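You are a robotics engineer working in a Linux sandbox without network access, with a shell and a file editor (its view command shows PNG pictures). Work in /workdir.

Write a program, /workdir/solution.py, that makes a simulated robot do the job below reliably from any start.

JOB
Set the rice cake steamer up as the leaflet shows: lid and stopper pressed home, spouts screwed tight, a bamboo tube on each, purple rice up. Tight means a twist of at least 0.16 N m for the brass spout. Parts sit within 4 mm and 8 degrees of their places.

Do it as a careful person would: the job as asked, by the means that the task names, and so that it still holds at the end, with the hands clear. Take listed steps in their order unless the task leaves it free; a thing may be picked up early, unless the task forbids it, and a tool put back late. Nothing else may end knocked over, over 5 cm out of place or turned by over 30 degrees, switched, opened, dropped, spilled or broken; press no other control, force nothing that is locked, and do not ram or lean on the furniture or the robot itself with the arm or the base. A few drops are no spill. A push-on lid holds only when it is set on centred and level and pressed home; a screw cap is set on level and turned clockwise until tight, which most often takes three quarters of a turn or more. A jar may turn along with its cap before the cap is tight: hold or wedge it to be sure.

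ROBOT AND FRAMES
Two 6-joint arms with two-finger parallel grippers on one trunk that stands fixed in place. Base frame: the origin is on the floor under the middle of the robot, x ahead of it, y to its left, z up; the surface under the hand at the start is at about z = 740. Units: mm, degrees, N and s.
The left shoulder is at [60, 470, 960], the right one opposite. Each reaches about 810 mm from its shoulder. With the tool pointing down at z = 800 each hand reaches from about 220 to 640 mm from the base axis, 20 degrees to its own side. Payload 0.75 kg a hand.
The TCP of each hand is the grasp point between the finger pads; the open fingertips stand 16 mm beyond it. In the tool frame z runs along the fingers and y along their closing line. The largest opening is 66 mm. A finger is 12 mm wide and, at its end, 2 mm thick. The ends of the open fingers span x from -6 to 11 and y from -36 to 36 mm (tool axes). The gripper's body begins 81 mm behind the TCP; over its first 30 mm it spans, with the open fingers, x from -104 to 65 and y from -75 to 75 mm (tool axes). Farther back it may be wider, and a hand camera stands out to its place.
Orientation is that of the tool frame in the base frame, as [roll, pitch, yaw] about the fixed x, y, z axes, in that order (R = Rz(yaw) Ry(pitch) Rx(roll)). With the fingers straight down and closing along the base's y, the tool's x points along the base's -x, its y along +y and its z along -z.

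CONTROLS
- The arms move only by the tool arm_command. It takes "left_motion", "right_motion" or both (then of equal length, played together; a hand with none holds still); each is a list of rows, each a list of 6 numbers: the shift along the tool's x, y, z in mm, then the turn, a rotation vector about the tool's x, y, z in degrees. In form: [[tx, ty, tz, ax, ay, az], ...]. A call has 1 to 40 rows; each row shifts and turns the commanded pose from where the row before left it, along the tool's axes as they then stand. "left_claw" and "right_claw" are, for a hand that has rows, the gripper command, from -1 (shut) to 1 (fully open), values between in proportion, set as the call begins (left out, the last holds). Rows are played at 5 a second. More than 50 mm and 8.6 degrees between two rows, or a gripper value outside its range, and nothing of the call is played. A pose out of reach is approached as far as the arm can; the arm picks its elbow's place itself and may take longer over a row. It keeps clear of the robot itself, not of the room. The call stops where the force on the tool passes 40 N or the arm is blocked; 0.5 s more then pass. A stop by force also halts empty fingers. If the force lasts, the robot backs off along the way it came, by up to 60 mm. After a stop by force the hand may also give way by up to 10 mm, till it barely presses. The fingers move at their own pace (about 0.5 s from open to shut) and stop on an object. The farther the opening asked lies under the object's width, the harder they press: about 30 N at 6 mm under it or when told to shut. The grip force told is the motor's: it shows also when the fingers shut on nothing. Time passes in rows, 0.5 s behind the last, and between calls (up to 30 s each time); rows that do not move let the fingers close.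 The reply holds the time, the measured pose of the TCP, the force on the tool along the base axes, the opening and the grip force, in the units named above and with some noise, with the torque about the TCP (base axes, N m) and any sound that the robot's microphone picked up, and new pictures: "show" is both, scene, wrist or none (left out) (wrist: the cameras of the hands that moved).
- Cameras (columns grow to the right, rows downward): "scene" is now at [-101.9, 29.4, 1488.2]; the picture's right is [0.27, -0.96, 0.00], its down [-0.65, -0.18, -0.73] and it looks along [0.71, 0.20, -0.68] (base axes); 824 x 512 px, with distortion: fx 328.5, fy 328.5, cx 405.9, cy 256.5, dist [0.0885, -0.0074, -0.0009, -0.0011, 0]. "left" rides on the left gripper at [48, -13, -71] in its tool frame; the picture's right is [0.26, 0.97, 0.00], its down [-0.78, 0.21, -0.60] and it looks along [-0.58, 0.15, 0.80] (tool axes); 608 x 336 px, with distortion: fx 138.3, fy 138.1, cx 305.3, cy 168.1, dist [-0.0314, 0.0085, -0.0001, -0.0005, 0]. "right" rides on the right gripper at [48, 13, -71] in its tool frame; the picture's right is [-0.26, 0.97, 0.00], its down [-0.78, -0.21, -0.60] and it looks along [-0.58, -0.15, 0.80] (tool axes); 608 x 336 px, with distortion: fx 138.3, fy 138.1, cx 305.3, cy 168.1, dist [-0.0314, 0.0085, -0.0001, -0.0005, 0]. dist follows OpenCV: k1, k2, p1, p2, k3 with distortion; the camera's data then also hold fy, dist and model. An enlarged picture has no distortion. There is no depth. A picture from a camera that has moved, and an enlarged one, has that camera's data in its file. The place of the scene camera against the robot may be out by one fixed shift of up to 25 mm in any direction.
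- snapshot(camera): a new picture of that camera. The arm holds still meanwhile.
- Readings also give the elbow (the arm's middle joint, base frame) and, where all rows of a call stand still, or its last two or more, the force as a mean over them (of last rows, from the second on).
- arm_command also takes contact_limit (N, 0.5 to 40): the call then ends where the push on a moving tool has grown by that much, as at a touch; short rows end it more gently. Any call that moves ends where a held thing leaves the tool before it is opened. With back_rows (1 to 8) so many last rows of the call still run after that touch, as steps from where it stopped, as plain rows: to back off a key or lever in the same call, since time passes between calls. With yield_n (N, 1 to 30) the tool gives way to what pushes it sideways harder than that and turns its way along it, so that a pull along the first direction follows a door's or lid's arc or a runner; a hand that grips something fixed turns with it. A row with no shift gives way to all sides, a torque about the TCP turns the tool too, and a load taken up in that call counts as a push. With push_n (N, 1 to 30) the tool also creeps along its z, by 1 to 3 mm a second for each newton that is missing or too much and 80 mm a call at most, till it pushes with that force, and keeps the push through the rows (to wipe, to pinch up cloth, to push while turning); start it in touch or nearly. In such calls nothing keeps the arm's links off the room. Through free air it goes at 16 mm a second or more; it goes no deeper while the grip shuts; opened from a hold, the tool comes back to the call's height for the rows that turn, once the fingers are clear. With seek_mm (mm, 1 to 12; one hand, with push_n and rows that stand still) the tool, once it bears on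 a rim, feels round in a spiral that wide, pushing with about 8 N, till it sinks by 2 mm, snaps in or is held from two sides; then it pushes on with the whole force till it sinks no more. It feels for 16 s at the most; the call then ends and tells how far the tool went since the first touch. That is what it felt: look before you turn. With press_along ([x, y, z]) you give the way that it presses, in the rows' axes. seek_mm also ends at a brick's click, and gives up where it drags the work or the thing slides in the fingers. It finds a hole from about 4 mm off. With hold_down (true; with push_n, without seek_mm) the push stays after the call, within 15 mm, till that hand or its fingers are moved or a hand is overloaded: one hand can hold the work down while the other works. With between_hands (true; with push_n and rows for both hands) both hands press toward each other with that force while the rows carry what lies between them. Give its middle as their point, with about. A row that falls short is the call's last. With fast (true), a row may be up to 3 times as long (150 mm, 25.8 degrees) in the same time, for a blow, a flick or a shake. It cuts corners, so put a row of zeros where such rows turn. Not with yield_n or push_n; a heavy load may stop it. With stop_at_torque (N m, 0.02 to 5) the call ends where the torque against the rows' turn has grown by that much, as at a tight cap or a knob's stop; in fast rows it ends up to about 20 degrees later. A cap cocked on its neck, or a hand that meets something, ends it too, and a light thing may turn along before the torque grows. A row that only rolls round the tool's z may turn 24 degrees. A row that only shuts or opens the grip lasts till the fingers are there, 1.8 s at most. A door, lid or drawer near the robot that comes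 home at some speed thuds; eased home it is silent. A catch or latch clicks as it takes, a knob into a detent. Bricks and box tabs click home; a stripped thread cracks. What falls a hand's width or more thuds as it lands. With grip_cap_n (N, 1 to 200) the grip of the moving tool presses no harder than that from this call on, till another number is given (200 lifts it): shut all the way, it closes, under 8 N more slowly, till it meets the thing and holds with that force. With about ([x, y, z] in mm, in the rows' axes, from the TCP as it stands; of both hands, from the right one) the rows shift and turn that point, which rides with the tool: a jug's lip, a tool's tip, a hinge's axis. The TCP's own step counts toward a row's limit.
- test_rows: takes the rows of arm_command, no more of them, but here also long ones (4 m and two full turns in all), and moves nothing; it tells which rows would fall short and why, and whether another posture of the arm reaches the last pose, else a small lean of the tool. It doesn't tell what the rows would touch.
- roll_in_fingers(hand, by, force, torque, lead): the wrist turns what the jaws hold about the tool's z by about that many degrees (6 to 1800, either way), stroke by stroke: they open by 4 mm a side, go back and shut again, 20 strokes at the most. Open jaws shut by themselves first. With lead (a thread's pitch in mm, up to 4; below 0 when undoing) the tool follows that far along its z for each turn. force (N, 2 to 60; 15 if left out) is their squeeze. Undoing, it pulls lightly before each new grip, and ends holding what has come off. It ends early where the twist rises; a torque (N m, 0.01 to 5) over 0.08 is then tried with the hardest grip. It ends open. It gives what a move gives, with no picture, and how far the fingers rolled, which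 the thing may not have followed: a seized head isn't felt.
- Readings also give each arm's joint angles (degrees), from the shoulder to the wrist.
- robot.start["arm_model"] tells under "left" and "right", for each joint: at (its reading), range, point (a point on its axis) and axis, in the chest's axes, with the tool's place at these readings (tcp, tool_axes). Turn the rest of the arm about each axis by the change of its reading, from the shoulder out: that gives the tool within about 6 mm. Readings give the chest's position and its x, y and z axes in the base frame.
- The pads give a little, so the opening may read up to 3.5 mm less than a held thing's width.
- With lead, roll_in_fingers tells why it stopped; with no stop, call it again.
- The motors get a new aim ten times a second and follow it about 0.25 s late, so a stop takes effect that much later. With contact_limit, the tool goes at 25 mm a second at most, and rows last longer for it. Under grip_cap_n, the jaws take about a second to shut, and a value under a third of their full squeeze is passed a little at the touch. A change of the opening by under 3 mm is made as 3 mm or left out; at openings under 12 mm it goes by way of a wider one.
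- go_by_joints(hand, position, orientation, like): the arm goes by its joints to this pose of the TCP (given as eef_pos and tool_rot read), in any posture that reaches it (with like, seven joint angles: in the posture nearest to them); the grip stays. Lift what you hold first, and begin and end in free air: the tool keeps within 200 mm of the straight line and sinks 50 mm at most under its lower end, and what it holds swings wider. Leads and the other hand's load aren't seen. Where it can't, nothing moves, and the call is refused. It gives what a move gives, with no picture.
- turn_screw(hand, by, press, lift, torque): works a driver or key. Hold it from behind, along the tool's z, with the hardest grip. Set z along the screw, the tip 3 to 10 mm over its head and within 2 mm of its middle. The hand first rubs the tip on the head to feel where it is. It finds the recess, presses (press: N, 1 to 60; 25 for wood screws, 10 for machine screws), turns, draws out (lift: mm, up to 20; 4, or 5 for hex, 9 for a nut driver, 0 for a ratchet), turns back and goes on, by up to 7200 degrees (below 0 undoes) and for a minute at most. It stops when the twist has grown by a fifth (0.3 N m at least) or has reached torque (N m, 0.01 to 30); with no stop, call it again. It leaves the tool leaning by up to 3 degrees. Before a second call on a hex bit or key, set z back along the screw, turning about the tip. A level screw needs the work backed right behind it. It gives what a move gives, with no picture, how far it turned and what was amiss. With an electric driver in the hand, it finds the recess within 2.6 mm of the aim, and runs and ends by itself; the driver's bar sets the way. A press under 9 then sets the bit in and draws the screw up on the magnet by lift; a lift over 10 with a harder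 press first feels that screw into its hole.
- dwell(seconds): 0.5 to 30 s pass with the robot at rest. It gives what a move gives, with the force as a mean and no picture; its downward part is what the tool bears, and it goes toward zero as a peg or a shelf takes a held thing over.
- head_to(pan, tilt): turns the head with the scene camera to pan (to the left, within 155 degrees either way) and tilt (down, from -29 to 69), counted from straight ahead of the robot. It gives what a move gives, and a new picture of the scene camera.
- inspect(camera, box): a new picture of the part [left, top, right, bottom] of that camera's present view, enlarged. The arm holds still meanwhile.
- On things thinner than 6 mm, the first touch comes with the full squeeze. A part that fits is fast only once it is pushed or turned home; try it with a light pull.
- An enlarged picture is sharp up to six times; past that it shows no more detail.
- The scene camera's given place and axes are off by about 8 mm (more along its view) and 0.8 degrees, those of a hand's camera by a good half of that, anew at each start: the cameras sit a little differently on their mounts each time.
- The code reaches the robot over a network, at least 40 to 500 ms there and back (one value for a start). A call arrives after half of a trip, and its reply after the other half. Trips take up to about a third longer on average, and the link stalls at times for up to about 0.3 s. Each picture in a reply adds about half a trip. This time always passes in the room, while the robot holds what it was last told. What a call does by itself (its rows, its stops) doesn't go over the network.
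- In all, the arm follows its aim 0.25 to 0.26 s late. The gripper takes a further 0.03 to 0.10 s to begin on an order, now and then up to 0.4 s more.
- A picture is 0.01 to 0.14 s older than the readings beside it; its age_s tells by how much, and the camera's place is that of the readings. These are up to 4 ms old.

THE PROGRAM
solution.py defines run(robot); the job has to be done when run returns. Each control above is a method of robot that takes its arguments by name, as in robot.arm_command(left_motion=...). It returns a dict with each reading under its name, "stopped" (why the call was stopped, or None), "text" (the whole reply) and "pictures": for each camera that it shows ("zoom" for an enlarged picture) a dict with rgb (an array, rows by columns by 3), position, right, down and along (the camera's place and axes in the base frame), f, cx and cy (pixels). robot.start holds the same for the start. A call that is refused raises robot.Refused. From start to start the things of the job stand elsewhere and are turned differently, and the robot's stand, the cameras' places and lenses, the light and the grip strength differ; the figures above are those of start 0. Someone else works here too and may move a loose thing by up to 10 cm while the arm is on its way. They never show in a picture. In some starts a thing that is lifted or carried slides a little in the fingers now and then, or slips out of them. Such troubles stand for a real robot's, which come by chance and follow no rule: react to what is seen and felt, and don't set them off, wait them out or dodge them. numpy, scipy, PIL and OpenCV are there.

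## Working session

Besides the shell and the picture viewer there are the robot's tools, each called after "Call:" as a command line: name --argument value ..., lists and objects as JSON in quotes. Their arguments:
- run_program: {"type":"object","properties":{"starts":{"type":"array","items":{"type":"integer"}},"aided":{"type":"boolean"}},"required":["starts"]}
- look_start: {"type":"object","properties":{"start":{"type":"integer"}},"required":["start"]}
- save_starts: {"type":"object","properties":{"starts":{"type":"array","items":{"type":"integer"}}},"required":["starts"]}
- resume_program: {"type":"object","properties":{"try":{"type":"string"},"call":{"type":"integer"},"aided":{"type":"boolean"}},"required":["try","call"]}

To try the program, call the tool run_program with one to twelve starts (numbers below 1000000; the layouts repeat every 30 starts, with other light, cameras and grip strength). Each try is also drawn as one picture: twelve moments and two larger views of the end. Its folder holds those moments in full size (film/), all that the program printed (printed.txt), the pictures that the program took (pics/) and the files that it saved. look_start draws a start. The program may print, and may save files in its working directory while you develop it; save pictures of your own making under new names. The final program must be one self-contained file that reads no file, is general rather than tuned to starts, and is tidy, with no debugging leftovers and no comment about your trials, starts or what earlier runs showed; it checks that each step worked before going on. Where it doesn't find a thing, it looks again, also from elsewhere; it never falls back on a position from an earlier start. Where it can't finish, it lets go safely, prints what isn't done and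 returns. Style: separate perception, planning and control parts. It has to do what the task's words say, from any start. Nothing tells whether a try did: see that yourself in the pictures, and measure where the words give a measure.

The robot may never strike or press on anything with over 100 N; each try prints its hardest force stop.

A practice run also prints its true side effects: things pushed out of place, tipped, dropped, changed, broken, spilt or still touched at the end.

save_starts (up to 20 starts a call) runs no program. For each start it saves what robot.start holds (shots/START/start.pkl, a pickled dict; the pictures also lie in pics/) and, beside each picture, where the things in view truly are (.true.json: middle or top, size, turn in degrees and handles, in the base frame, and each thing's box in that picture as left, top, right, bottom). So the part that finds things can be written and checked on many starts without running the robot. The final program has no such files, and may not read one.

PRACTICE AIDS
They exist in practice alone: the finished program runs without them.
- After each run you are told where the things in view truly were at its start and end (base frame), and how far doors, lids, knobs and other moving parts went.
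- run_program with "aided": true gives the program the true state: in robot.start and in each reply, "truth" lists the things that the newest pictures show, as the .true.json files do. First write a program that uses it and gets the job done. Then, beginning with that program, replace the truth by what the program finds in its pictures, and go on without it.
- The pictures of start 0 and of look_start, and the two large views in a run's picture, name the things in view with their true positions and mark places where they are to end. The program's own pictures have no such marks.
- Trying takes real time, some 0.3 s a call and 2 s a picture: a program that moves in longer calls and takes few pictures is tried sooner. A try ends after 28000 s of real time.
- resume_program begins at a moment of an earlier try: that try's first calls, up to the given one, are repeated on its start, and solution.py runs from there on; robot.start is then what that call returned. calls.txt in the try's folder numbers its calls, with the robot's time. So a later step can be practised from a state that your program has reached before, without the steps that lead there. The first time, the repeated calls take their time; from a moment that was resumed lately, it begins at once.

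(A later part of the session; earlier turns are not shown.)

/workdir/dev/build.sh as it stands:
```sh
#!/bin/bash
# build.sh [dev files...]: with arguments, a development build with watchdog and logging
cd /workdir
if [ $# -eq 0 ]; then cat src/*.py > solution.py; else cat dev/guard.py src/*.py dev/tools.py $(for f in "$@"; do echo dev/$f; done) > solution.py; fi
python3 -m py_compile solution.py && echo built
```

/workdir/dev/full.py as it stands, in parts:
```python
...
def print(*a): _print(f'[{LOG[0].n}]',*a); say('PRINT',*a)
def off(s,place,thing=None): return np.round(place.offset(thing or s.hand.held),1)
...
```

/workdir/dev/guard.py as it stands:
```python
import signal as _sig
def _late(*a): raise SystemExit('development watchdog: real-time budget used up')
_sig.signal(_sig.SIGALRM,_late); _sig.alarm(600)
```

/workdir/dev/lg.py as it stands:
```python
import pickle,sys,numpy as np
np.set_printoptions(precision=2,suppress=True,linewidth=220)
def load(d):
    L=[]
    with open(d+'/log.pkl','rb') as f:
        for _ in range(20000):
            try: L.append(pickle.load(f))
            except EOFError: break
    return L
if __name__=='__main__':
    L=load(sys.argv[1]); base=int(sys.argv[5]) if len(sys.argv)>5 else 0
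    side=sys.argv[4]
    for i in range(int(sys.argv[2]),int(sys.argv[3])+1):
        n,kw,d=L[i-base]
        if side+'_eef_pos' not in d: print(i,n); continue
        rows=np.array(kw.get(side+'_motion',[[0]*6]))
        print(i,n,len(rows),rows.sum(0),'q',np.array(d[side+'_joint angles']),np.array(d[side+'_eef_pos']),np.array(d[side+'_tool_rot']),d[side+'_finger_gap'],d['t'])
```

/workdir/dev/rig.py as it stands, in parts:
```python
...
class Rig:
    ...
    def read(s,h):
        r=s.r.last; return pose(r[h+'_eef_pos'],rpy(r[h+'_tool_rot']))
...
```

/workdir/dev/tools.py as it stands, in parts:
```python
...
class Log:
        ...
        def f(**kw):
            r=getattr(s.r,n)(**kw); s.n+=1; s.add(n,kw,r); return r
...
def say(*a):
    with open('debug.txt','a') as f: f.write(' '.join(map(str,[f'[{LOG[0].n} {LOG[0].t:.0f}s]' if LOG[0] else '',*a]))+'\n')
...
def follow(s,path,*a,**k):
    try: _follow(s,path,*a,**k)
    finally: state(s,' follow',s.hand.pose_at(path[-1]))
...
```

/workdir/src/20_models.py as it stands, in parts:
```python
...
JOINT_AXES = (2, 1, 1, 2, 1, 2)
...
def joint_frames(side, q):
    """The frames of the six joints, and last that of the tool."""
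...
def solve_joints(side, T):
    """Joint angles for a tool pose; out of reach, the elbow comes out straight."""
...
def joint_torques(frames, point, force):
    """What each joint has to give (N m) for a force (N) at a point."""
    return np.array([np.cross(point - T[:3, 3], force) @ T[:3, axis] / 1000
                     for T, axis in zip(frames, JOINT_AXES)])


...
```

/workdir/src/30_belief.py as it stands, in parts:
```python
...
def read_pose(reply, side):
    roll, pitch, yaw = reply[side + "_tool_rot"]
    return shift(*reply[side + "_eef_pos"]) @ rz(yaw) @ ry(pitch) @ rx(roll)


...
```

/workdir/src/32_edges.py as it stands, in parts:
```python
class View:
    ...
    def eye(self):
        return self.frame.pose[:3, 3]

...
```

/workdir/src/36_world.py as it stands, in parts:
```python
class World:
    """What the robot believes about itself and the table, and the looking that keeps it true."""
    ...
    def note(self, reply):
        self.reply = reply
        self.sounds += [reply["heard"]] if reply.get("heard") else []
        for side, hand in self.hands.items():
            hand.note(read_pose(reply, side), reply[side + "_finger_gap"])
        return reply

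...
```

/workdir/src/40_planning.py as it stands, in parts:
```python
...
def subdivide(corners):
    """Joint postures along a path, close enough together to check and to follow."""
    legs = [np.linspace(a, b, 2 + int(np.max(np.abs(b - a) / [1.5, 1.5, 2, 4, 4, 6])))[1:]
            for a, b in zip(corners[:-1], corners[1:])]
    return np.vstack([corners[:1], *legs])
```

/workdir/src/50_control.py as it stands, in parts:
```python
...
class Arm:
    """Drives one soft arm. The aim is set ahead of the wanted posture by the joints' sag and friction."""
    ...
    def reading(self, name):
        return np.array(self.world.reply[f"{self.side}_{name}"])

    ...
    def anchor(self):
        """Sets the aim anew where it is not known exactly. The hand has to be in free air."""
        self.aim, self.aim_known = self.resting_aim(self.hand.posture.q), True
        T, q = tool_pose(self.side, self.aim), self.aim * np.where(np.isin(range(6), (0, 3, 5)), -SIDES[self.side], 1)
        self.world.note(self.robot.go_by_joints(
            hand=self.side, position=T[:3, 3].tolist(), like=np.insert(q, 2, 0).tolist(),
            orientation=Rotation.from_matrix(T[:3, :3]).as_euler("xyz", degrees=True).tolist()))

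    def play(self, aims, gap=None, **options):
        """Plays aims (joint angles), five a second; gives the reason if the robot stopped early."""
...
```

```bash
cd /workdir; for k in 32 37 41 44 45 34; do echo == $k; grep "SQUEEZE spout\|ROLL\|SEAT spout" runs/023_start$k/debug.txt | sed -e 's/{.stop_at_torque.: //' -e 's/gap.*//' | awk '/SQUEEZE/{s=$0; sub(/.*spout/,"",s); next} {print $0, s}' | cut -c1-150; done
```

```text
== 32
[131 336s] ROLL 159.7 0.09} False l [476.3 102.2 873.5]  F [-1.8  0.9  3.9] T [ 0.07 -0.18  0.05]   [ 3.3  0.5 11.6]
[155 386s] ROLL 159.3 0.09} False l [474.4 104.2 871.4]  F [ 0.7 -0.6  9. ] T [ 0.16 -0.03  0.05]   [ 4.4  0.  11.5]
[179 434s] ROLL 159.6 0.09} False l [475.4 103.8 869.5]  F [ 3.7 -4.2  5.6] T [ 0.04 -0.01  0.05]   [ 2.8 -0.1 11.9]
[192 463s] ROLL -54.7 0.09} True l [481.6 103.6 869.5]  F [ 3.  -1.8  2.9] T [-0.09  0.13 -0.24]   [ 2.9 -0.5 10.5]
[210 490s] ROLL -160.5 0.22} True l [475.5 107.4 867.6]  F [-0.7  2.1  0.2] T [-0.1   0.16 -0.23]   [ 4.5 -1.   8.6]
[213 493s] SEAT spout [ 0.8 -0.3  0.5] lean 1.5  [ 4.5 -1.   8.6]
[277 662s] ROLL 159.5 0.09} False l [391.3 149.8 873.3]  F [-0.1 -1.   1.7] T [ 0.01 -0.2   0.04]   [ 3.1  0.3 11.2]
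[291 699s] ROLL 159.4 0.09} False l [388.9 152.2 872.9]  F [ 0.8 -1.4  8.2] T [0.14 0.07 0.03]   [ 4.  -0.9 11.9]
[300 732s] ROLL 159.7 0.09} False l [389.3 153.  871.6]  F [ 2.5 -2.1  4.4] T [ 0.07 -0.17  0.02]   [ 3.2  0.2 12.3]
[313 763s] ROLL -36.0 0.09} True l [393.9 151.9 870.7]  F [-1.   1.3  1.8] T [-0.23  0.06 -0.18]   [ 2.7 -1.2 11. ]
[321 782s] ROLL -134.2 0.22} True l [391.4 157.3 867. ]  F [ 0.3 -0.3  2.2] T [ 0.08 -0.09 -0.17]   [ 3.   0.4 11.1]
[324 785s] SEAT spout [ 0.  -0.1  0.5] lean 1.3  [ 3.   0.4 11.1]
[423 1047s] ROLL 159.2 0.09} False l [387.   60.2 872.6]  F [ 0.6 -1.4  5.9] T [ 0.17 -0.02  0.  ]   [ 2.2 -1.2 11.5]
[433 1080s] ROLL 159.8 0.09} False l [386.8  61.2 870.1]  F [-0.5 -1.4  6.3] T [ 0.03 -0.19  0.02]   [ 3.5  0.  10. ]
[447 1118s] ROLL 159.7 0.09} False l [386.7  61.2 868.7]  F [ 0.  -0.8  4.4] T [ 0.12 -0.15  0.04]   [ 3.1 -0.1 10.2]
[461 1150s] ROLL -36.9 0.09} True l [392.3  58.9 870.5]  F [-0.9  2.1  0.1] T [-0.26  0.04 -0.19]   [ 2.6  0.2 12. ]
[468 1166s] ROLL -147.0 0.22} True l [388.9  63.3 868.9]  F [-0.6  1.3  1. ] T [-0.11  0.   -0.25]   [ 2.6  0.3 10.6]
[471 1168s] SEAT spout [-0.7  0.5  0.5] lean 1.7  [ 2.6  0.3 10.6]
== 37
[113 291s] ROLL 159.7 0.09} False l [451.9  68.3 874.3]  F [ 4.4 -3.9 11.8] T [ 0.19 -0.03  0.03]   [ 3.1 -0.  10.4]
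[127 326s] ROLL 159.7 0.09} False l [451.1  68.8 873.2]  F [-1.4  0.2  5.4] T [-0.09 -0.19  0.04]   [ 4.   0.  11.1]
[138 358s] ROLL 159.4 0.09} False l [450.9  68.7 871.8]  F [-2.3  2.7  3.6] T [ 0.03 -0.15  0.05]   [ 3.6 -0.3 10.8]
[150 386s] ROLL -44.1 0.09} True l [456.6  67.3 872.1]  F [-1.3  3.1  0.6] T [-0.31 -0.01 -0.14]   [ 3.2  0.4 11.2]
[162 409s] ROLL -152.5 0.22} True l [452.8  71.5 869.6]  F [-4.6  4.6 -0.4] T [-0.04 -0.19 -0.23]   [ 4.5 -0.6  8.4]
[165 412s] SEAT spout [ 0.9 -0.3  0.8] lean 1.5  [ 4.5 -0.6  8.4]
[213 540s] ROLL 159.7 0.09} False l [368.7 114.6 875.1]  F [ 2.4 -2.8  8.4] T [ 0.09 -0.02  0.03]   [ 2.9  0.1 12.2]
[223 573s] ROLL 159.4 0.09} False l [367.9 115.3 873.3]  F [ 2.5 -5.2  7. ] T [ 0.12 -0.06  0.04]   [ 3.7  0.1 11.7]
[232 603s] ROLL 159.6 0.09} False l [368.  115.4 871.9]  F [ 2.1 -2.2  5.1] T [ 0.06 -0.14  0.04]   [ 3.3 -0.1 11.4]
[240 626s] ROLL -56.5 0.09} True l [373.2 114.4 871.8]  F [-0.8  0.8  1.5] T [-0.06  0.07 -0.19]   [ 3.   0.5 11. ]
[249 643s] ROLL -152.2 0.22} True l [369.8 116.6 871.2]  F [ 0.2 -0.7  2.5] T [ 0.09  0.04 -0.06]   [ 3.  -0.5 10.5]
[252 646s] SEAT spout [ 0.2 -0.3  0.5] lean 0.8  [ 3.  -0.5 10.5]
[334 856s] ROLL 159.7 0.09} False l [369.7  22.2 875.3]  F [-1.  -1.6  5.3] T [ 0.02 -0.21  0.02]   [ 2.2  0.7 12.7]
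[346 891s] ROLL 159.9 0.09} False l [369.3  22.6 871.8]  F [-1.6  0.5  4.1] T [ 0.02 -0.23  0.03]   [ 2.9  0.2 10.3]
[357 923s] ROLL 159.6 0.09} False l [369.5  22.5 870.4]  F [ 0.7 -0.7  4.5] T [ 0.16 -0.12  0.02]   [ 2.3 -0.1 10.2]
[371 954s] ROLL -54.1 0.09} True l [373.6  20.8 871. ]  F [ 2.8 -2.5  7.7] T [ 0.26  0.16 -0.14]   [ 3.  -0.5 10.3]
[380 973s] ROLL -149.6 0.22} True l [371.5  22.9 872. ]  F [ 1.7 -2.2  5.4] T [ 0.12  0.02 -0.07]   [ 2.7  0.4 11.7]
[383 976s] SEAT spout [-0.2  0.4  0.5] lean 1.0  [ 2.7  0.4 11.7]
== 41
[107 256s] ROLL 159.6 0.09} False l [419.4  65.7 876. ]  F [ 1.2 -2.2  9.2] T [ 0.1  -0.03  0.06]   [ 2.5 -0.1 12.7]
[121 287s] ROLL 159.2 0.09} False l [419.2  65.8 873.9]  F [-0.2  1.2  3.7] T [-0.09 -0.11  0.05]   [ 2.6 -0.3 12.2]
[132 316s] ROLL 159.6 0.09} False l [419.6  65.9 872.1]  F [ 2.9 -4.  12.3] T [ 0.05 -0.03  0.02]   [ 2.5 -0.1 11.9]
[142 341s] ROLL -45.1 0.09} True l [425.1  64.8 871.3]  F [-2.   1.4  0.5] T [-0.15 -0.06 -0.12]   [ 3.6 -0.1 10.6]
[156 362s] ROLL -155.2 0.22} True l [420.   69.7 867.3]  F [-2.2  2.  -0.9] T [-0.12 -0.05 -0.02]   [4.3 0.  7. ]
[159 364s] SEAT spout [0.7 0.3 0.3] lean 2.0  [4.3 0.  7. ]
[211 487s] ROLL 159.2 0.09} False l [331.6 101.5 874.9]  F [ 0.9 -2.   2.8] T [-0.09 -0.19  0.01]   [ 2.4  0.  11.8]
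[221 517s] ROLL 159.2 0.09} False l [331.5 101.3 873.4]  F [ 1.3 -2.4  5.2] T [ 0.02 -0.06  0.05]   [ 2.5  0.2 12.2]
[235 551s] ROLL 159.4 0.09} False l [330.2 102.5 871.9]  F [ 3.3 -3.7  7.2] T [ 0.1  -0.07  0.05]   [ 3.7 -0.5 12.1]
[245 576s] ROLL -51.6 0.09} True l [335.4 100.3 872. ]  F [-0.3  2.2  0.6] T [-0.16  0.04 -0.17]   [ 3.1 -0.7 11.9]
[252 589s] ROLL -151.5 0.22} True l [332.4 103.4 871.3]  F [0.  0.7 0.9] T [-0.05  0.12 -0.18]   [ 2.7 -0.5 11.6]
[255 591s] SEAT spout [-0.2 -0.4 -0. ] lean 1.6  [ 2.7 -0.5 11.6]
[347 802s] ROLL 159.8 0.09} False l [343.9   9.7 873.1]  F [ 1.7 -3.8 11.8] T [0.12 0.02 0.02]   [ 3.4 -0.1 11.2]
[361 835s] ROLL 160.0 0.09} False l [344.3   9.6 871. ]  F [-0.9  0.3  3.6] T [ 0.08 -0.22  0.  ]   [ 3.5  0.4 10.5]
[371 867s] ROLL 160.2 0.09} False l [343.8  10.  870.5]  F [ 2.7 -5.9 10.8] T [0.13 0.03 0.06]   [ 3.3 -0.3 10.7]
[380 892s] ROLL -41.4 0.09} True l [348.5   7.1 872.6]  F [ 1.6 -0.7  3.6] T [-0.07  0.15 -0.19]   [ 3.  -0.2 12.7]
[391 908s] ROLL -152.7 0.22} True l [345.9  10.8 870.6]  F [ 0.3 -0.9  5.2] T [ 0.02  0.07 -0.21]   [ 2.5 -0.5 10.7]
[394 910s] SEAT spout [-0.8  0.7  0.3] lean 1.6  [ 2.5 -0.5 10.7]
== 44
[155 347s] ROLL 159.3 0.09} False l [461.9 165.9 872.1]  F [ 0.4 -0.8  1.3] T [-0.01 -0.17  0.06]   [ 3.3 -0.  10.6]
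[167 378s] ROLL 159.1 0.09} False l [461.1 166.5 870.8]  F [ 3.6 -2.2  6.7] T [ 0.13 -0.07  0.05]   [ 2.9 -0.6 11.3]
[178 409s] ROLL 159.7 0.09} False l [460.5 167.3 869.7]  F [-2.1 -0.1  1.2] T [ 0.04 -0.17  0.03]   [ 2.9  0.6 11.8]
[189 433s] ROLL -65.2 0.09} True l [466.2 168.3 871.8]  F [-1.4  2.4 -0.6] T [-0.32 -0.15 -0.19]   [ 3.4 -0.2 12.7]
[199 450s] ROLL -142.5 0.22} True l [461.9 169.9 869.5]  F [-1.   1.3  3. ] T [-0.09 -0.07 -0.26]   [ 2.5  0.  12.3]
[202 452s] SEAT spout [-0.2  0.2 -0.5] lean 1.7  [ 2.5  0.  12.3]
[266 584s] ROLL 160.0 0.09} False l [459.1  73.6 872.7]  F [ 3.2 -3.3 11.7] T [ 0.11 -0.07  0.02]   [ 3.5 -0.1 11.3]
[275 612s] ROLL 159.9 0.09} False l [459.1  73.6 871.3]  F [ 2.5 -3.   7. ] T [ 0.15 -0.03  0.05]   [ 3.1  0.2 11.2]
[287 645s] ROLL 160.0 0.09} False l [458.9  73.8 868.6]  F [ 3.3 -2.7 10. ] T [0.15 0.   0.02]   [ 2.4  0.  10.8]
[304 678s] ROLL -44.8 0.09} True l [463.8  72.5 870.6]  F [-2.7  2.3  0.4] T [-0.07 -0.05 -0.16]   [ 3.2 -0.3 11.4]
[321 703s] ROLL -150.4 0.22} True l [459.7  76.2 866.8]  F [-3.   2.3 -0.3] T [-0.02 -0.64 -0.05]   [3.2 0.5 8.3]
[324 706s] SEAT spout [0.  0.2 0.3] lean 1.0  [3.2 0.5 8.3]
[375 831s] ROLL 159.9 0.09} False l [373.6 123.6 873.8]  F [ 0.1 -1.3  7.9] T [ 0.08 -0.08  0.02]   [ 2.9 -0.7 12. ]
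[389 864s] ROLL 159.6 0.09} False l [371.5 126.6 871.6]  F [-0.3  0.6  4.7] T [ 0.07 -0.1   0.06]   [ 4.1  0.1 10.9]
[403 898s] ROLL 159.5 0.09} False l [369.4 129.3 870.6]  F [ 1.4 -1.6  5.6] T [ 0.03 -0.13  0.01]   [ 3.6 -0.3 11.1]
[415 926s] ROLL -50.9 0.09} True l [374.8 128.6 872.6]  F [ 1.4 -0.3  3.1] T [ 0.06  0.05 -0.09]   [ 3.5  0.1 12.2]
[424 941s] ROLL -148.4 0.22} True l [371.3 131.6 872.1]  F [ 0.4 -1.   5.2] T [ 0.06  0.09 -0.09]   [ 3.6  0.2 12.4]
[427 944s] SEAT spout [-0.2  0.7  0.2] lean 1.3  [ 3.6  0.2 12.4]
== 45
[141 322s] ROLL 158.9 0.09} False l [431.4  58.2 874.2]  F [ 2.1 -2.   7.1] T [ 0.02 -0.07  0.04]   [ 2.6  0.1 12.2]
[155 356s] ROLL 159.5 0.09} False l [431.8  59.  872.1]  F [ 4.7 -4.9 11.5] T [0.06 0.06 0.04]   [ 1.9  0.2 12.2]
[166 387s] ROLL 159.1 0.09} False l [430.6  60.7 869.1]  F [-0.3  1.8  1.2] T [-0.21 -0.15  0.03]   [ 3.6  0.1 10.7]
[177 412s] ROLL -40.1 0.09} True l [436.6  59.8 869.6]  F [-2.2  4.1  0.2] T [-0.3   0.03 -0.16]   [ 3.3  0.4 10.6]
[190 432s] ROLL -154.1 0.22} True l [431.4  64.7 868. ]  F [-3.5  4.1 -0.4] T [-0.15 -0.39 -0.2 ]   [3.  0.  8.8]
[193 434s] SEAT spout [ 0.8  0.4 -0.3] lean 2.3  [3.  0.  8.8]
[252 560s] ROLL 159.6 0.09} False l [339.6  95.4 874.3]  F [ 1.8 -2.5  5.4] T [ 0.04 -0.05  0.02]   [ 2.5 -0.1 12.8]
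[263 594s] ROLL 159.4 0.09} False l [337.8  98.3 871.9]  F [ 2.  -2.   4.4] T [ 0.03 -0.01  0.05]   [ 2.9 -0.3 12.3]
[272 624s] ROLL 160.0 0.09} False l [336.6 100.8 869.9]  F [ 0.4 -1.5  3.2] T [ 0.08 -0.1   0.02]   [ 3.3 -0.  11.3]
[281 648s] ROLL -34.3 0.09} True l [342.3  98.3 869.1]  F [-1.2  0.3  0.5] T [-0.23  0.15 -0.16]   [ 3.2 -0.3 10.5]
[296 672s] ROLL -148.9 0.22} True l [338.5 104.4 867.4]  F [-0.6  0.3  0.5] T [-0.07 -0.33 -0.17]   [ 3.2 -0.1  9.4]
[299 674s] SEAT spout [ 0.   0.4 -0.7] lean 2.0  [ 3.2 -0.1  9.4]
[389 872s] ROLL 159.6 0.09} False l [348.2   8.  873.1]  F [-1.4  0.9  4.1] T [-0.02 -0.13  0.02]   [ 2.7  0.5 11.6]
[402 904s] ROLL 159.8 0.09} False l [344.8  10.3 871. ]  F [ 1.4 -4.6 11.9] T [0.13 0.03 0.01]   [ 3.4  0.  11.6]
[411 932s] ROLL 160.0 0.09} False l [343.6  11.1 869.9]  F [ 2.7 -3.4 12.1] T [0.17 0.01 0.08]   [ 2.9 -0.5 11.6]
[421 956s] ROLL -33.6 0.09} True l [348.2   8.3 870. ]  F [ 1.6 -1.6  5.7] T [-0.06  0.18 -0.18]   [ 3.4 -0.3 11.5]
[440 982s] ROLL -154.1 0.22} True l [343.9  15.7 867.6]  F [ 1.1 -0.6  7.9] T [ 0.12 -0.13 -0.12]   [ 4.5 -0.4  8.6]
[443 984s] SEAT spout [-0.8  0.  -0.7] lean 2.2  [ 4.5 -0.4  8.6]
== 34
[163 360s] ROLL 159.6 0.09} False l [436.4  58.6 872.8]  F [-2.5  3.   3.7] T [ 0.12 -0.16  0.05]   [ 3.3 -0.4 10.9]
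[174 391s] ROLL 159.4 0.09} False l [436.8  59.3 870.4]  F [ 0.4 -1.3  6.4] T [ 0.13 -0.07  0.01]   [ 3.   0.4 10.2]
[183 418s] ROLL 159.5 0.09} False l [437.7  58.8 869.6]  F [ 2.2 -3.3 11.8] T [ 0.16 -0.05  0.03]   [ 2.5 -0.4 10.5]
[194 444s] ROLL -54.8 0.09} True l [442.6  58.3 871. ]  F [-0.1  1.2  4.1] T [ 0.04  0.01 -0.13]   [ 3.1 -0.1 12. ]
[202 457s] ROLL -152.2 0.22} True l [438.6  61.  870.1]  F [-1.9  3.5  0.5] T [-0.12 -0.22 -0.13]   [ 2.8 -0.2 10.4]
[205 460s] SEAT spout [ 0.8 -0.1  0.5] lean 1.5  [ 2.8 -0.2 10.4]
[274 626s] ROLL 159.5 0.09} False l [349.4  99.8 873.9]  F [ 2.1 -3.1  9.4] T [0.19 0.01 0.05]   [ 3.5 -0.1 11.4]
[284 657s] ROLL 159.7 0.09} False l [348.8 100.4 871. ]  F [ 2.7 -3.4  9.5] T [ 0.11 -0.04  0.07]   [ 2.9 -0.  10.1]
[294 687s] ROLL 159.9 0.09} False l [348.9 100.7 869.2]  F [ 1.9 -2.6  7.5] T [ 0.21 -0.04  0.04]   [ 2.8 -0.  10. ]
[305 712s] ROLL -52.1 0.09} True l [353.8  99.3 869.7]  F [-1.6  2.   0.7] T [-0.34 -0.01 -0.14]   [ 2.6  0.4 10.1]
[315 728s] ROLL -151.7 0.22} True l [351.2 101.8 869.6]  F [-0.6  0.4  2.6] T [ 0.    0.06 -0.12]   [ 2.6 -0.1 10.1]
[318 730s] SEAT spout [-0.1 -0.  -0. ] lean 1.2  [ 2.6 -0.1 10.1]
[389 892s] ROLL 159.9 0.09} False l [357.2   6.  874.5]  F [ 0.1 -0.6  6.7] T [ 0.15 -0.12  0.05]   [ 3.1  0.6 11.9]
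[400 924s] ROLL 159.6 0.09} False l [356.8   6.2 872.1]  F [ 2.3 -3.2 11.9] T [ 0.27 -0.1   0.06]   [ 3.1  0.3 11.6]
[412 955s] ROLL 159.3 0.09} False l [356.1   6.5 871.6]  F [ 0.  -1.6 12.6] T [ 0.21 -0.01  0.04]   [ 3.7 -0.3 12.7]
[421 977s] ROLL -52.6 0.09} True l [361.2   4.1 871.7]  F [ 1.8 -2.2  5.6] T [-0.04  0.18 -0.23]   [ 3.   0.3 12.1]
[428 990s] ROLL -153.8 0.22} True l [358.2   7.2 871.8]  F [ 2.1 -2.8  5.4] T [ 0.11  0.   -0.27]   [ 2.9 -0.5 12.1]
[431 993s] SEAT spout [-0.1  0.4  0.2] lean 1.4  [ 2.9 -0.5 12.1]
```

```bash
cd /workdir; cat > dev/k2.py <<'EOF'
exec(open('/workdir/dev/off.py').read())
from lg import load
for k in (32,37,41,42,44):
    L=load(f'/workdir/runs/023_start{k}'); last=None
    for i,(n,kw,d) in enumerate(L):
        if n=='go_by_joints':
            s=kw['hand']; q0=solve_joints(s,read_pose(last,s)); q1=solve_joints(s,read_pose(d,s))
            print(k,i,s,'dt %.1f'%(d['t']-last['t']),'dq',q1-q0,'dp',np.array(d[s+'_eef_pos'])-last[s+'_eef_pos'],'F',last[s+'_force'],d[s+'_force'])
        if 'left_eef_pos' in d: last=d
print(d['text'])
EOF
timeout 300 python3 dev/k2.py | cut -c1-220
```

```text
32 2 left dt 1.0 dq [ 0.03  0.01 -0.03 -0.06  0.24  0.04] dp [-0.5  0.5  0.1] F [-0.1, 1.1, 0.2] [-1.2, 1.2, -1.3]
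32 5 right dt 1.1 dq [-0.03 -0.01  0.03 -0.   -0.02 -0.03] dp [ 0.1 -0.2 -0.1] F [0.6, -0.3, 0.1] [1.9, 1.9, 0.4]
32 215 left dt 1.1 dq [-0.04  0.11 -0.21  0.03  0.19 -0.04] dp [-0.2 -0.2  0. ] F [4.3, -4.6, 1.4] [-0.5, 0.6, -0.5]
32 326 left dt 1.0 dq [ 0.02 -0.   -0.01  0.    0.02  0.02] dp [0.1 0.1 0.1] F [1.0, -0.4, -0.1] [-0.5, -0.8, -0.1]
32 473 left dt 1.1 dq [ 0.02 -0.   -0.01 -0.12 -0.01  0.13] dp [-0.1 -0.2  0.1] F [1.2, -0.1, -0.3] [0.1, 0.0, 0.2]
37 2 left dt 1.0 dq [-0.01 -0.08  0.12 -0.06 -0.12 -0.01] dp [-0.3 -0.1  0. ] F [-0.1, -0.4, -0.5] [-0.3, -1.5, 0.1]
37 5 right dt 1.1 dq [ 0.01 -0.01  0.04  0.   -0.02  0.01] dp [-0.1  0.  -0.1] F [0.2, 1.8, 2.2] [-0.6, 0.6, -1.7]
37 167 left dt 1.1 dq [-0.02 -0.1  -0.24  0.05 -0.02 -0.02] dp [ 0.6 -0.7  2.2] F [3.6, -3.6, 0.5] [-4.2, 3.8, -2.1]
37 254 left dt 1.0 dq [ 0.   -0.02 -0.03  0.    0.05 -0.  ] dp [0.  0.  0.3] F [-1.2, 1.6, 0.1] [-1.2, 1.8, -1.1]
37 385 left dt 1.1 dq [-0.01  0.03 -0.15  0.    0.12  0.09] dp [ 0.  -0.1  0.5] F [-3.2, 3.4, -2.1] [-1.3, 0.5, -0.8]
41 2 left dt 0.8 dq [ 0.02 -0.03  0.05  0.09 -0.06  0.03] dp [0.4 0.2 0. ] F [-1.0, 2.1, -1.1] [0.2, -0.5, 1.0]
41 5 right dt 0.8 dq [0. 0. 0. 0. 0. 0.] dp [0. 0. 0.] F [0.5, 0.6, 1.5] [-0.1, 0.3, 0.3]
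41 161 left dt 0.7 dq [-0.02 -0.05  0.07  0.09 -0.06 -0.02] dp [0.1 0.1 0.1] F [2.2, -2.7, 0.3] [1.9, -1.2, 0.0]
41 257 left dt 0.8 dq [ 0.02 -0.04  0.13 -0.04 -0.17  0.02] dp [ 0.   0.  -0.3] F [1.1, -1.0, 1.0] [2.0, -1.8, 1.0]
41 309 left dt 0.8 dq [0. 0. 0. 0. 0. 0.] dp [0. 0. 0.] F [1.8, -2.5, 1.0] [0.3, -0.2, -1.1]
41 396 left dt 0.9 dq [ 0.02  0.    0.44 -0.05 -0.31 -0.  ] dp [-0.2  0.5 -2.3] F [2.1, -3.7, 0.7] [2.6, -4.7, 0.6]
42 2 left dt 1.0 dq [-0.   -0.03  0.02 -0.    0.01 -0.  ] dp [-0.1  0.1  0.1] F [-0.6, 0.2, -0.4] [0.9, -0.6, 0.5]
42 5 right dt 1.0 dq [-0.01 -0.04  0.06 -0.   -0.01 -0.01] dp [-0.1 -0.2  0. ] F [-0.3, -0.3, 0.3] [0.0, 0.0, -0.9]
42 178 left dt 1.0 dq [0. 0. 0. 0. 0. 0.] dp [0. 0. 0.] F [0.8, -0.4, 0.1] [1.3, 0.1, 0.6]
44 2 left dt 0.8 dq [ 0.01 -0.02  0.03  0.   -0.01  0.01] dp [0.  0.1 0. ] F [0.5, 0.2, 1.2] [1.0, -1.8, 0.3]
44 5 right dt 0.9 dq [0. 0. 0. 0. 0. 0.] dp [0. 0. 0.] F [-0.2, -0.6, 0.1] [-0.3, -0.7, -0.8]
44 204 left dt 0.8 dq [ 0.    0.03 -0.1  -0.03  0.21 -0.  ] dp [-0.3  0.1  0.3] F [-2.7, 1.6, -1.1] [-2.8, 1.5, -1.1]
44 326 left dt 0.9 dq [-0.02 -0.12  0.31 -0.01 -0.42 -0.01] dp [ 0.2 -0.5 -0.5] F [4.2, -3.4, 0.1] [3.6, -4.2, 0.7]
44 429 left dt 0.9 dq [ 0.    0.05 -0.08  0.01  0.25 -0.01] dp [-0.3  0.4  0. ] F [2.1, -1.9, 0.5] [-1.7, 1.4, -1.3]
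t: 1159.1
left_eef_pos: [285.4, 453.4, 1057.6]
left_tool_rot: [-179.4, 1.0, -177.2]
left_force: [-0.2, 0.4, -0.2]
left_ft_torque: [0.02, 0.0, -0.01]
left_finger_gap: 42.4
left_grip_force: 0.0
left_joint angles: [3.8, -25.9, 0.0, 115.6, 0.5, 89.3, 6.5]
left_elbow: [-17.1, 475.0, 1256.1]
right_eef_pos: [296.9, -449.2, 1059.0]
right_tool_rot: [-175.3, 0.4, -171.9]
right_force: [-2.3, 0.3, -1.7]
right_ft_torque: [0.05, -0.09, -0.02]
right_finger_gap: 52.4
right_grip_force: 0.0
right_joint angles: [8.9, -23.3, 0.0, 113.5, -4.7, 89.5, 0.9]
right_elbow: [-2.9, -479.9, 1259.2]
right joints allow a turn about the tool's z of: [170.0, -170.0]
chest position: [-0.1, -0.0, 960.0]
chest axes: [[1.0, 0.0, 0.0], [0.0, 1.0, 0.0], [0.0, 0.0, 1.0]]
head pan, tilt: [0.0, 50.0]
```

```bash
cd /workdir; cat > dev/x2.py <<'EOF'
def _run(robot):
    w=World(robot); arm=Arm(robot,w,'left'); arm.anchor(); h=arm.hand
    goal=np.array([-20,44,45,0,88,0.])
    arm.follow(subdivide(np.array([h.joints,goal])))
    def rep(l):
        q=h.posture.q; fr=joint_frames('left',q); F=arm.reading('force'); T=arm.reading('ft_torque')
        tau=joint_torques(fr,fr[-1][:3,3],F)+np.array([T@f[:3,ax] for f,ax in zip(fr,JOINT_AXES)])
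        say(l,'aim',(arm.aim-goal)[[1,2,4]],'q',(q-goal)[[1,2,4]],'tau',tau[[1,2,4]],'F',F)
    a0=arm.aim.copy()
    for i in range(6): w.note(robot.dwell(seconds=2)); rep('dwell')
    for j,amp,n in ((1,2.4,6),(2,1.5,5)):
        for k in [*range(1,n+1),*range(n-1,-n-1,-1),*range(-n+1,1)]:
            arm.play([a0+np.eye(6)[j]*amp*k/n]*4); rep(f'j{j}')
    for d in (1,-1):
        r=arm.play([a0+d*np.array([0,1.5,1,0,0,0])*k/2 for k in range(1,4)]+[a0+d*np.array([0,2.2,1.5,0,0,0])],contact_limit=0.5); say(r)
        for i in range(6): w.note(robot.dwell(seconds=2)); rep('stopped')
        arm.anchor(); a0=arm.aim.copy()
        for i in range(4): w.note(robot.dwell(seconds=2)); rep('anchored')
EOF
dev/build.sh full.py x2.py
```

```text
built
```

Call:
run_program --starts '[42]'

```text
start 42: the program ran to its end; ended at 152 s after 76 calls; force stops 0; side effects: none; picture: runs/024_start42/film.png
truly, at the start (base frame, mm): steamer boiler middle [479.0, 49.0, 792.0], turned 160.0 degrees; bamboo tube middle [563.0, -223.0, 819.0], turned 84.0 degrees; bamboo tube middle [407.0, -261.0, 819.0], turned 52.0 degrees; bamboo tube middle [482.0, -354.0, 819.0], turned -70.0 degrees; steamer lid middle [444.0, 334.0, 764.0], turned -101.0 degrees; cork stopper middle [600.0, 317.0, 758.0], turned 36.0 degrees; brass spout middle [439.0, -210.0, 764.0], turned 84.0 degrees; brass spout middle [468.0, -296.0, 757.0], turned 172.0 degrees; brass spout middle [588.0, -291.0, 757.0], turned 54.0 degrees; green tray middle [496.0, -286.0, 751.0], turned -96.0 degrees
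truly, at the end (base frame, mm): steamer boiler middle [479.0, 49.0, 792.0], turned 160.0 degrees; bamboo tube middle [563.0, -223.0, 819.0], turned 84.0 degrees; bamboo tube middle [407.0, -261.0, 819.0], turned 52.0 degrees; bamboo tube middle [482.0, -354.0, 819.0], turned -70.0 degrees; steamer lid middle [444.0, 334.0, 764.0], turned -101.0 degrees; cork stopper middle [600.0, 317.0, 758.0], turned 36.0 degrees; brass spout middle [439.0, -210.0, 764.0], turned 84.0 degrees; brass spout middle [468.0, -296.0, 757.0], turned 172.0 degrees; brass spout middle [588.0, -291.0, 757.0], turned 54.0 degrees; blue tray middle [478.0, 327.0, 747.0], turned -101.0 degrees; leaflet middle [807.0, 87.0, 873.0], turned -97.0 degrees; green tray middle [496.0, -286.0, 751.0], turned -96.0 degrees
```

```bash
cd /workdir; cut -c1-150 runs/024_start42/debug.txt
```

```text
[2 6s]  follow l [587.  277.3 945.2] err [-1.1 -0.5  5.4] [-0.  -0.3 -0.1] F [-1.1  1.  -0.3] T [ 0.    0.06 -0.02] gap 66.0 0.0
[3 9s] dwell aim [-1.69 -0.29  0.  ] q [-0.63  0.17 -0.04] tau [0.42 0.25 0.04] F [-0.2 -0.4 -0.7]
[4 11s] dwell aim [-1.69 -0.29  0.  ] q [-0.64  0.21 -0.07] tau [-0.04 -0.09 -0.03] F [ 0.5 -0.3  0.2]
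[5 14s] dwell aim [-1.69 -0.29  0.  ] q [-0.61  0.18 -0.06] tau [0.41 0.23 0.02] F [ 0.  -0.1 -0.7]
[6 17s] dwell aim [-1.69 -0.29  0.  ] q [-0.59  0.16 -0.07] tau [-0.49 -0.19  0.11] F [-0.1  0.5  1. ]
[7 20s] dwell aim [-1.69 -0.29  0.  ] q [-0.56  0.12 -0.06] tau [0.3  0.22 0.08] F [ 0.2  1.3 -0.5]
[8 22s] dwell aim [-1.69 -0.29  0.  ] q [-0.57  0.14 -0.07] tau [-0.08  0.17  0.24] F [-1.2  0.1  0.2]
[9 24s] j1 aim [-1.29 -0.29  0.  ] q [-0.53  0.06  0.07] tau [-0.09  0.86  0.96] F [-4.7  2.   0.2]
[10 26s] j1 aim [-0.89 -0.29  0.  ] q [-0.31  0.11  0.21] tau [0.28 0.68 0.57] F [-2.8  0.5 -0.4]
[11 27s] j1 aim [-0.49 -0.29  0.  ] q [ 0.08 -0.09  0.31] tau [0.56 1.32 1.08] F [-5.1  2.5 -0.9]
[12 29s] j1 aim [-0.09 -0.29  0.  ] q [ 0.4  -0.11  0.22] tau [0.07 0.72 0.74] F [-3.5  1.5  0. ]
[13 30s] j1 aim [ 0.31 -0.29  0.  ] q [ 0.32  0.11 -0.13] tau [-0.62 -0.62 -0.26] F [ 1.5 -0.9  1.2]
[14 32s] j1 aim [ 0.71 -0.29  0.  ] q [ 0.67  0.53 -0.4 ] tau [-0.74 -0.46 -0.04] F [ 0.2 -0.8  1.4]
[15 34s] j1 aim [ 0.31 -0.29  0.  ] q [ 0.88  0.24 -0.02] tau [0.04 0.26 0.29] F [-1.1  0.3  0.1]
[16 35s] j1 aim [-0.09 -0.29  0.  ] q [ 0.92  0.45 -0.38] tau [-1.   -1.24 -0.72] F [ 3.6 -1.7  1.7]
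[17 37s] j1 aim [-0.49 -0.29  0.  ] q [ 0.82  0.66 -0.28] tau [0.76 0.89 0.52] F [-2.2  1.3 -1.2]
[18 38s] j1 aim [-0.89 -0.29  0.  ] q [ 0.85  0.51 -0.06] tau [0.24 0.66 0.54] F [-2.9  1.  -0.4]
[19 40s] j1 aim [-1.29 -0.29  0.  ] q [ 0.78  0.56 -0.34] tau [-0.35 -1.15 -0.99] F [ 5.5 -0.8  0.5]
[20 42s] j1 aim [-1.69 -0.29  0.  ] q [ 0.78  0.46 -0.04] tau [ 0.71  0.37 -0.05] F [ 0.1  0.5 -1.4]
[21 43s] j1 aim [-2.09 -0.29  0.  ] q [ 0.66  0.4  -0.16] tau [ 0.38 -0.43 -0.67] F [ 3.5 -0.9 -0.8]
[22 45s] j1 aim [-2.49 -0.29  0.  ] q [0.4  0.16 0.03] tau [ 0.07 -0.01 -0.07] F [ 0.2  0.  -0.2]
[23 46s] j1 aim [-2.89 -0.29  0.  ] q [-0.12  0.46 -0.14] tau [ 0.42 -0.16 -0.47] F [ 2.1  0.2 -1. ]
[24 48s] j1 aim [-3.29 -0.29  0.  ] q [-0.72  0.36 -0.24] tau [ 0.03 -1.18 -1.26] F [ 6.1 -2.8 -0.1]
[25 49s] j1 aim [-3.69 -0.29  0.  ] q [-1.35  0.72 -0.57] tau [-0.14 -1.13 -1.12] F [ 5.4 -2.   0.2]
[26 51s] j1 aim [-4.09 -0.29  0.  ] q [-1.66  0.76 -0.3 ] tau [-0.14 -1.13 -1.09] F [ 5.5 -1.9  0.3]
[27 53s] j1 aim [-3.69 -0.29  0.  ] q [-1.67  0.77 -0.5 ] tau [-0.06 -0.9  -0.92] F [ 4.6 -1.3  0.1]
[28 54s] j1 aim [-3.29 -0.29  0.  ] q [-1.73  0.93 -0.4 ] tau [0.62 0.57 0.19] F [-1.8 -0.6 -1.3]
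[29 56s] j1 aim [-2.89 -0.29  0.  ] q [-1.72  0.78 -0.46] tau [ 0.34 -0.28 -0.46] F [ 2.5 -1.1 -0.5]
[30 57s] j1 aim [-2.49 -0.29  0.  ] q [-1.75  0.39  0.16] tau [0.95 1.65 1.21] F [-5.6  2.6 -1.7]
[31 59s] j1 aim [-2.09 -0.29  0.  ] q [-1.7   0.34 -0.24] tau [-0.65 -0.46 -0.08] F [0.8 0.  1.3]
[32 60s] j1 aim [-1.69 -0.29  0.  ] q [-1.68  1.12 -0.84] tau [-0.87 -0.97 -0.51] F [ 2.5 -1.1  1.6]
[33 62s] j2 aim [-1.69  0.01  0.  ] q [-1.66  1.24 -0.68] tau [0.48 0.97 0.73] F [-3.3  2.4 -0.9]
[34 64s] j2 aim [-1.69  0.31  0.  ] q [-1.55  1.45 -0.59] tau [0.63 1.13 0.8 ] F [-4.1  1.6 -1.2]
[35 65s] j2 aim [-1.69  0.61  0.  ] q [-1.56  1.93 -0.87] tau [0.21 0.6  0.46] F [-2.7  0.8 -0.5]
[36 67s] j2 aim [-1.69  0.91  0.  ] q [-1.49  1.83 -0.33] tau [0.85 1.36 0.92] F [-4.6  1.6 -1.5]
[37 68s] j2 aim [-1.69  1.21  0.  ] q [-1.55  2.46 -0.81] tau [-0.17  0.17  0.26] F [-1.1  1.2  0.3]
[38 70s] j2 aim [-1.69  0.91  0.  ] q [-1.26  1.76 -0.1 ] tau [0.85 1.89 1.49] F [-7.5  1.9 -1.4]
[39 72s] j2 aim [-1.69  0.61  0.  ] q [-0.98  1.21 -0.43] tau [-0.49 -0.11  0.14] F [-1.   0.2  0.8]
[40 73s] j2 aim [-1.69  0.31  0.  ] q [-1.    1.26 -0.37] tau [0.7  1.05 0.71] F [-3.4  1.4 -1.2]
[41 75s] j2 aim [-1.69  0.01  0.  ] q [-0.96  1.22 -0.66] tau [-1.13 -1.39 -0.8 ] F [ 4.  -1.4  2. ]
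[42 76s] j2 aim [-1.69 -0.29  0.  ] q [-0.93  1.02 -0.3 ] tau [0.64 1.35 1.05] F [-5.4  1.4 -1.1]
[43 78s] j2 aim [-1.69 -0.59  0.  ] q [-0.83  0.31  0.02] tau [1.07 1.81 1.32] F [-6.4  1.9 -1.8]
[44 79s] j2 aim [-1.69 -0.89  0.  ] q [-0.98  0.39 -0.2 ] tau [0.07 0.2  0.21] F [-0.5  0.8  0. ]
[45 81s] j2 aim [-1.69 -1.19  0.  ] q [-0.96 -0.36  0.12] tau [0.38 0.75 0.63] F [-2.4  1.4 -0.5]
[46 83s] j2 aim [-1.69 -1.49  0.  ] q [-0.91 -0.68 -0.11] tau [-0.33 -0.2   0.01] F [ 0.2 -0.2  0.7]
[47 84s] j2 aim [-1.69 -1.79  0.  ] q [-0.87 -0.76 -0.07] tau [-0.13  0.33  0.45] F [-2.1  0.6  0.3]
[48 86s] j2 aim [-1.69 -1.49  0.  ] q [-0.89 -0.21 -0.7 ] tau [-0.59 -1.14 -0.87] F [ 4.5 -1.2  1.1]
[49 87s] j2 aim [-1.69 -1.19  0.  ] q [-0.91 -0.14 -0.45] tau [ 0.1  -0.02 -0.08] F [ 0.5  0.2 -0.2]
[50 89s] j2 aim [-1.69 -0.89  0.  ] q [-0.85 -0.2  -0.34] tau [-0.37 -0.77 -0.65] F [ 2.7 -1.2  0.5]
[51 90s] j2 aim [-1.69 -0.59  0.  ] q [-0.82  0.19 -0.46] tau [ 0.06 -0.41 -0.49] F [ 2.1 -1.1 -0.2]
[52 92s] j2 aim [-1.69 -0.29  0.  ] q [-0.78  0.33 -0.45] tau [-0.71 -0.84 -0.47] F [ 2.2 -1.3  1.3]
[53 93s]    reply: stopped in row 1 (left hand): the force on the tool changed by as much as was asked; the commanded pose now lies on the row's line,
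[53 93s] stopped in row 1 (left hand): the force on the tool changed by as much as was asked; the commanded pose now lies on the row's line, as far al
[54 96s] stopped aim [-2.45  0.29 -0.25] q [-0.9   0.58 -0.28] tau [-0.08 -0.39 -0.34] F [ 1.8 -0.9  0.2]
[55 99s] stopped aim [-2.45  0.29 -0.25] q [-0.91  0.62 -0.32] tau [-0.47 -0.39 -0.12] F [ 0.8 -0.1  0.9]
[56 102s] stopped aim [-2.45  0.29 -0.25] q [-0.91  0.64 -0.33] tau [0.12 0.08 0.02] F [-0.1 -0.1 -0.2]
[57 104s] stopped aim [-2.45  0.29 -0.25] q [-0.88  0.58 -0.31] tau [-0.32 -0.25 -0.07] F [0.5 0.1 0.6]
[58 107s] stopped aim [-2.45  0.29 -0.25] q [-0.88  0.58 -0.31] tau [ 0.19  0.02 -0.08] F [ 0.4 -0.6 -0.3]
[59 110s] stopped aim [-2.45  0.29 -0.25] q [-0.88  0.6  -0.33] tau [0.1  0.09 0.06] F [-0.2 -0.4 -0.1]
[61 114s] anchored aim [-2.4   0.29 -0.39] q [-0.83  0.21  0.12] tau [0.14 0.26 0.21] F [-0.4  1.6 -0.2]
[62 116s] anchored aim [-2.4   0.29 -0.39] q [-0.92  0.33 -0.02] tau [0.49 0.39 0.15] F [-0.7 -0.3 -0.8]
[63 119s] anchored aim [-2.4   0.29 -0.39] q [-0.88  0.25  0.03] tau [-0.    0.05  0.05] F [-0.4 -0.2  0. ]
[64 122s] anchored aim [-2.4   0.29 -0.39] q [-0.85  0.18  0.07] tau [-0.    0.11  0.14] F [-0.3  0.6  0.1]
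[65 123s]    reply: stopped in row 1 (left hand): the force on the tool changed by as much as was asked; the commanded pose now lies on the row's line
[65 123s] stopped in row 1 (left hand): the force on the tool changed by as much as was asked; the commanded pose now lies on the row's line, as far a
[66 126s] stopped aim [-2.36  0.03 -0.29] q [-0.94  0.65 -0.41] tau [-0.67 -1.01 -0.67] F [ 3.4 -1.1  1.2]
[67 129s] stopped aim [-2.36  0.03 -0.29] q [-0.92  0.62 -0.3 ] tau [ 0.44 -0.23 -0.45] F [ 2.8 -0.3 -0.7]
[68 132s] stopped aim [-2.36  0.03 -0.29] q [-0.96  0.74 -0.38] tau [-0.37 -0.48 -0.28] F [ 1.4 -0.8  0.7]
[69 135s] stopped aim [-2.36  0.03 -0.29] q [-0.99  0.82 -0.42] tau [ 0.18 -0.2  -0.3 ] F [ 1.6 -0.6 -0.3]
[70 137s] stopped aim [-2.36  0.03 -0.29] q [-0.99  0.82 -0.42] tau [-0.12 -0.39 -0.34] F [ 1.8 -0.4  0.2]
[71 140s] stopped aim [-2.36  0.03 -0.29] q [-1.02  0.85 -0.43] tau [-0.27 -0.36 -0.21] F [1.3 0.1 0.5]
[73 144s] anchored aim [-2.55  0.53 -0.5 ] q [-1.07  0.81 -0.44] tau [0.41 0.57 0.34] F [-2.   0.3 -0.8]
[74 147s] anchored aim [-2.55  0.53 -0.5 ] q [-0.93  0.47 -0.23] tau [0.38 0.59 0.4 ] F [-2.2  0.2 -0.7]
[75 150s] anchored aim [-2.55  0.53 -0.5 ] q [-1.02  0.56 -0.35] tau [0.44 0.55 0.33] F [-1.7  0.5 -0.8]
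[76 152s] anchored aim [-2.55  0.53 -0.5 ] q [-0.97  0.42 -0.25] tau [0.21 0.31 0.2 ] F [-1.   0.5 -0.4]
[76 152s] END real 88
```

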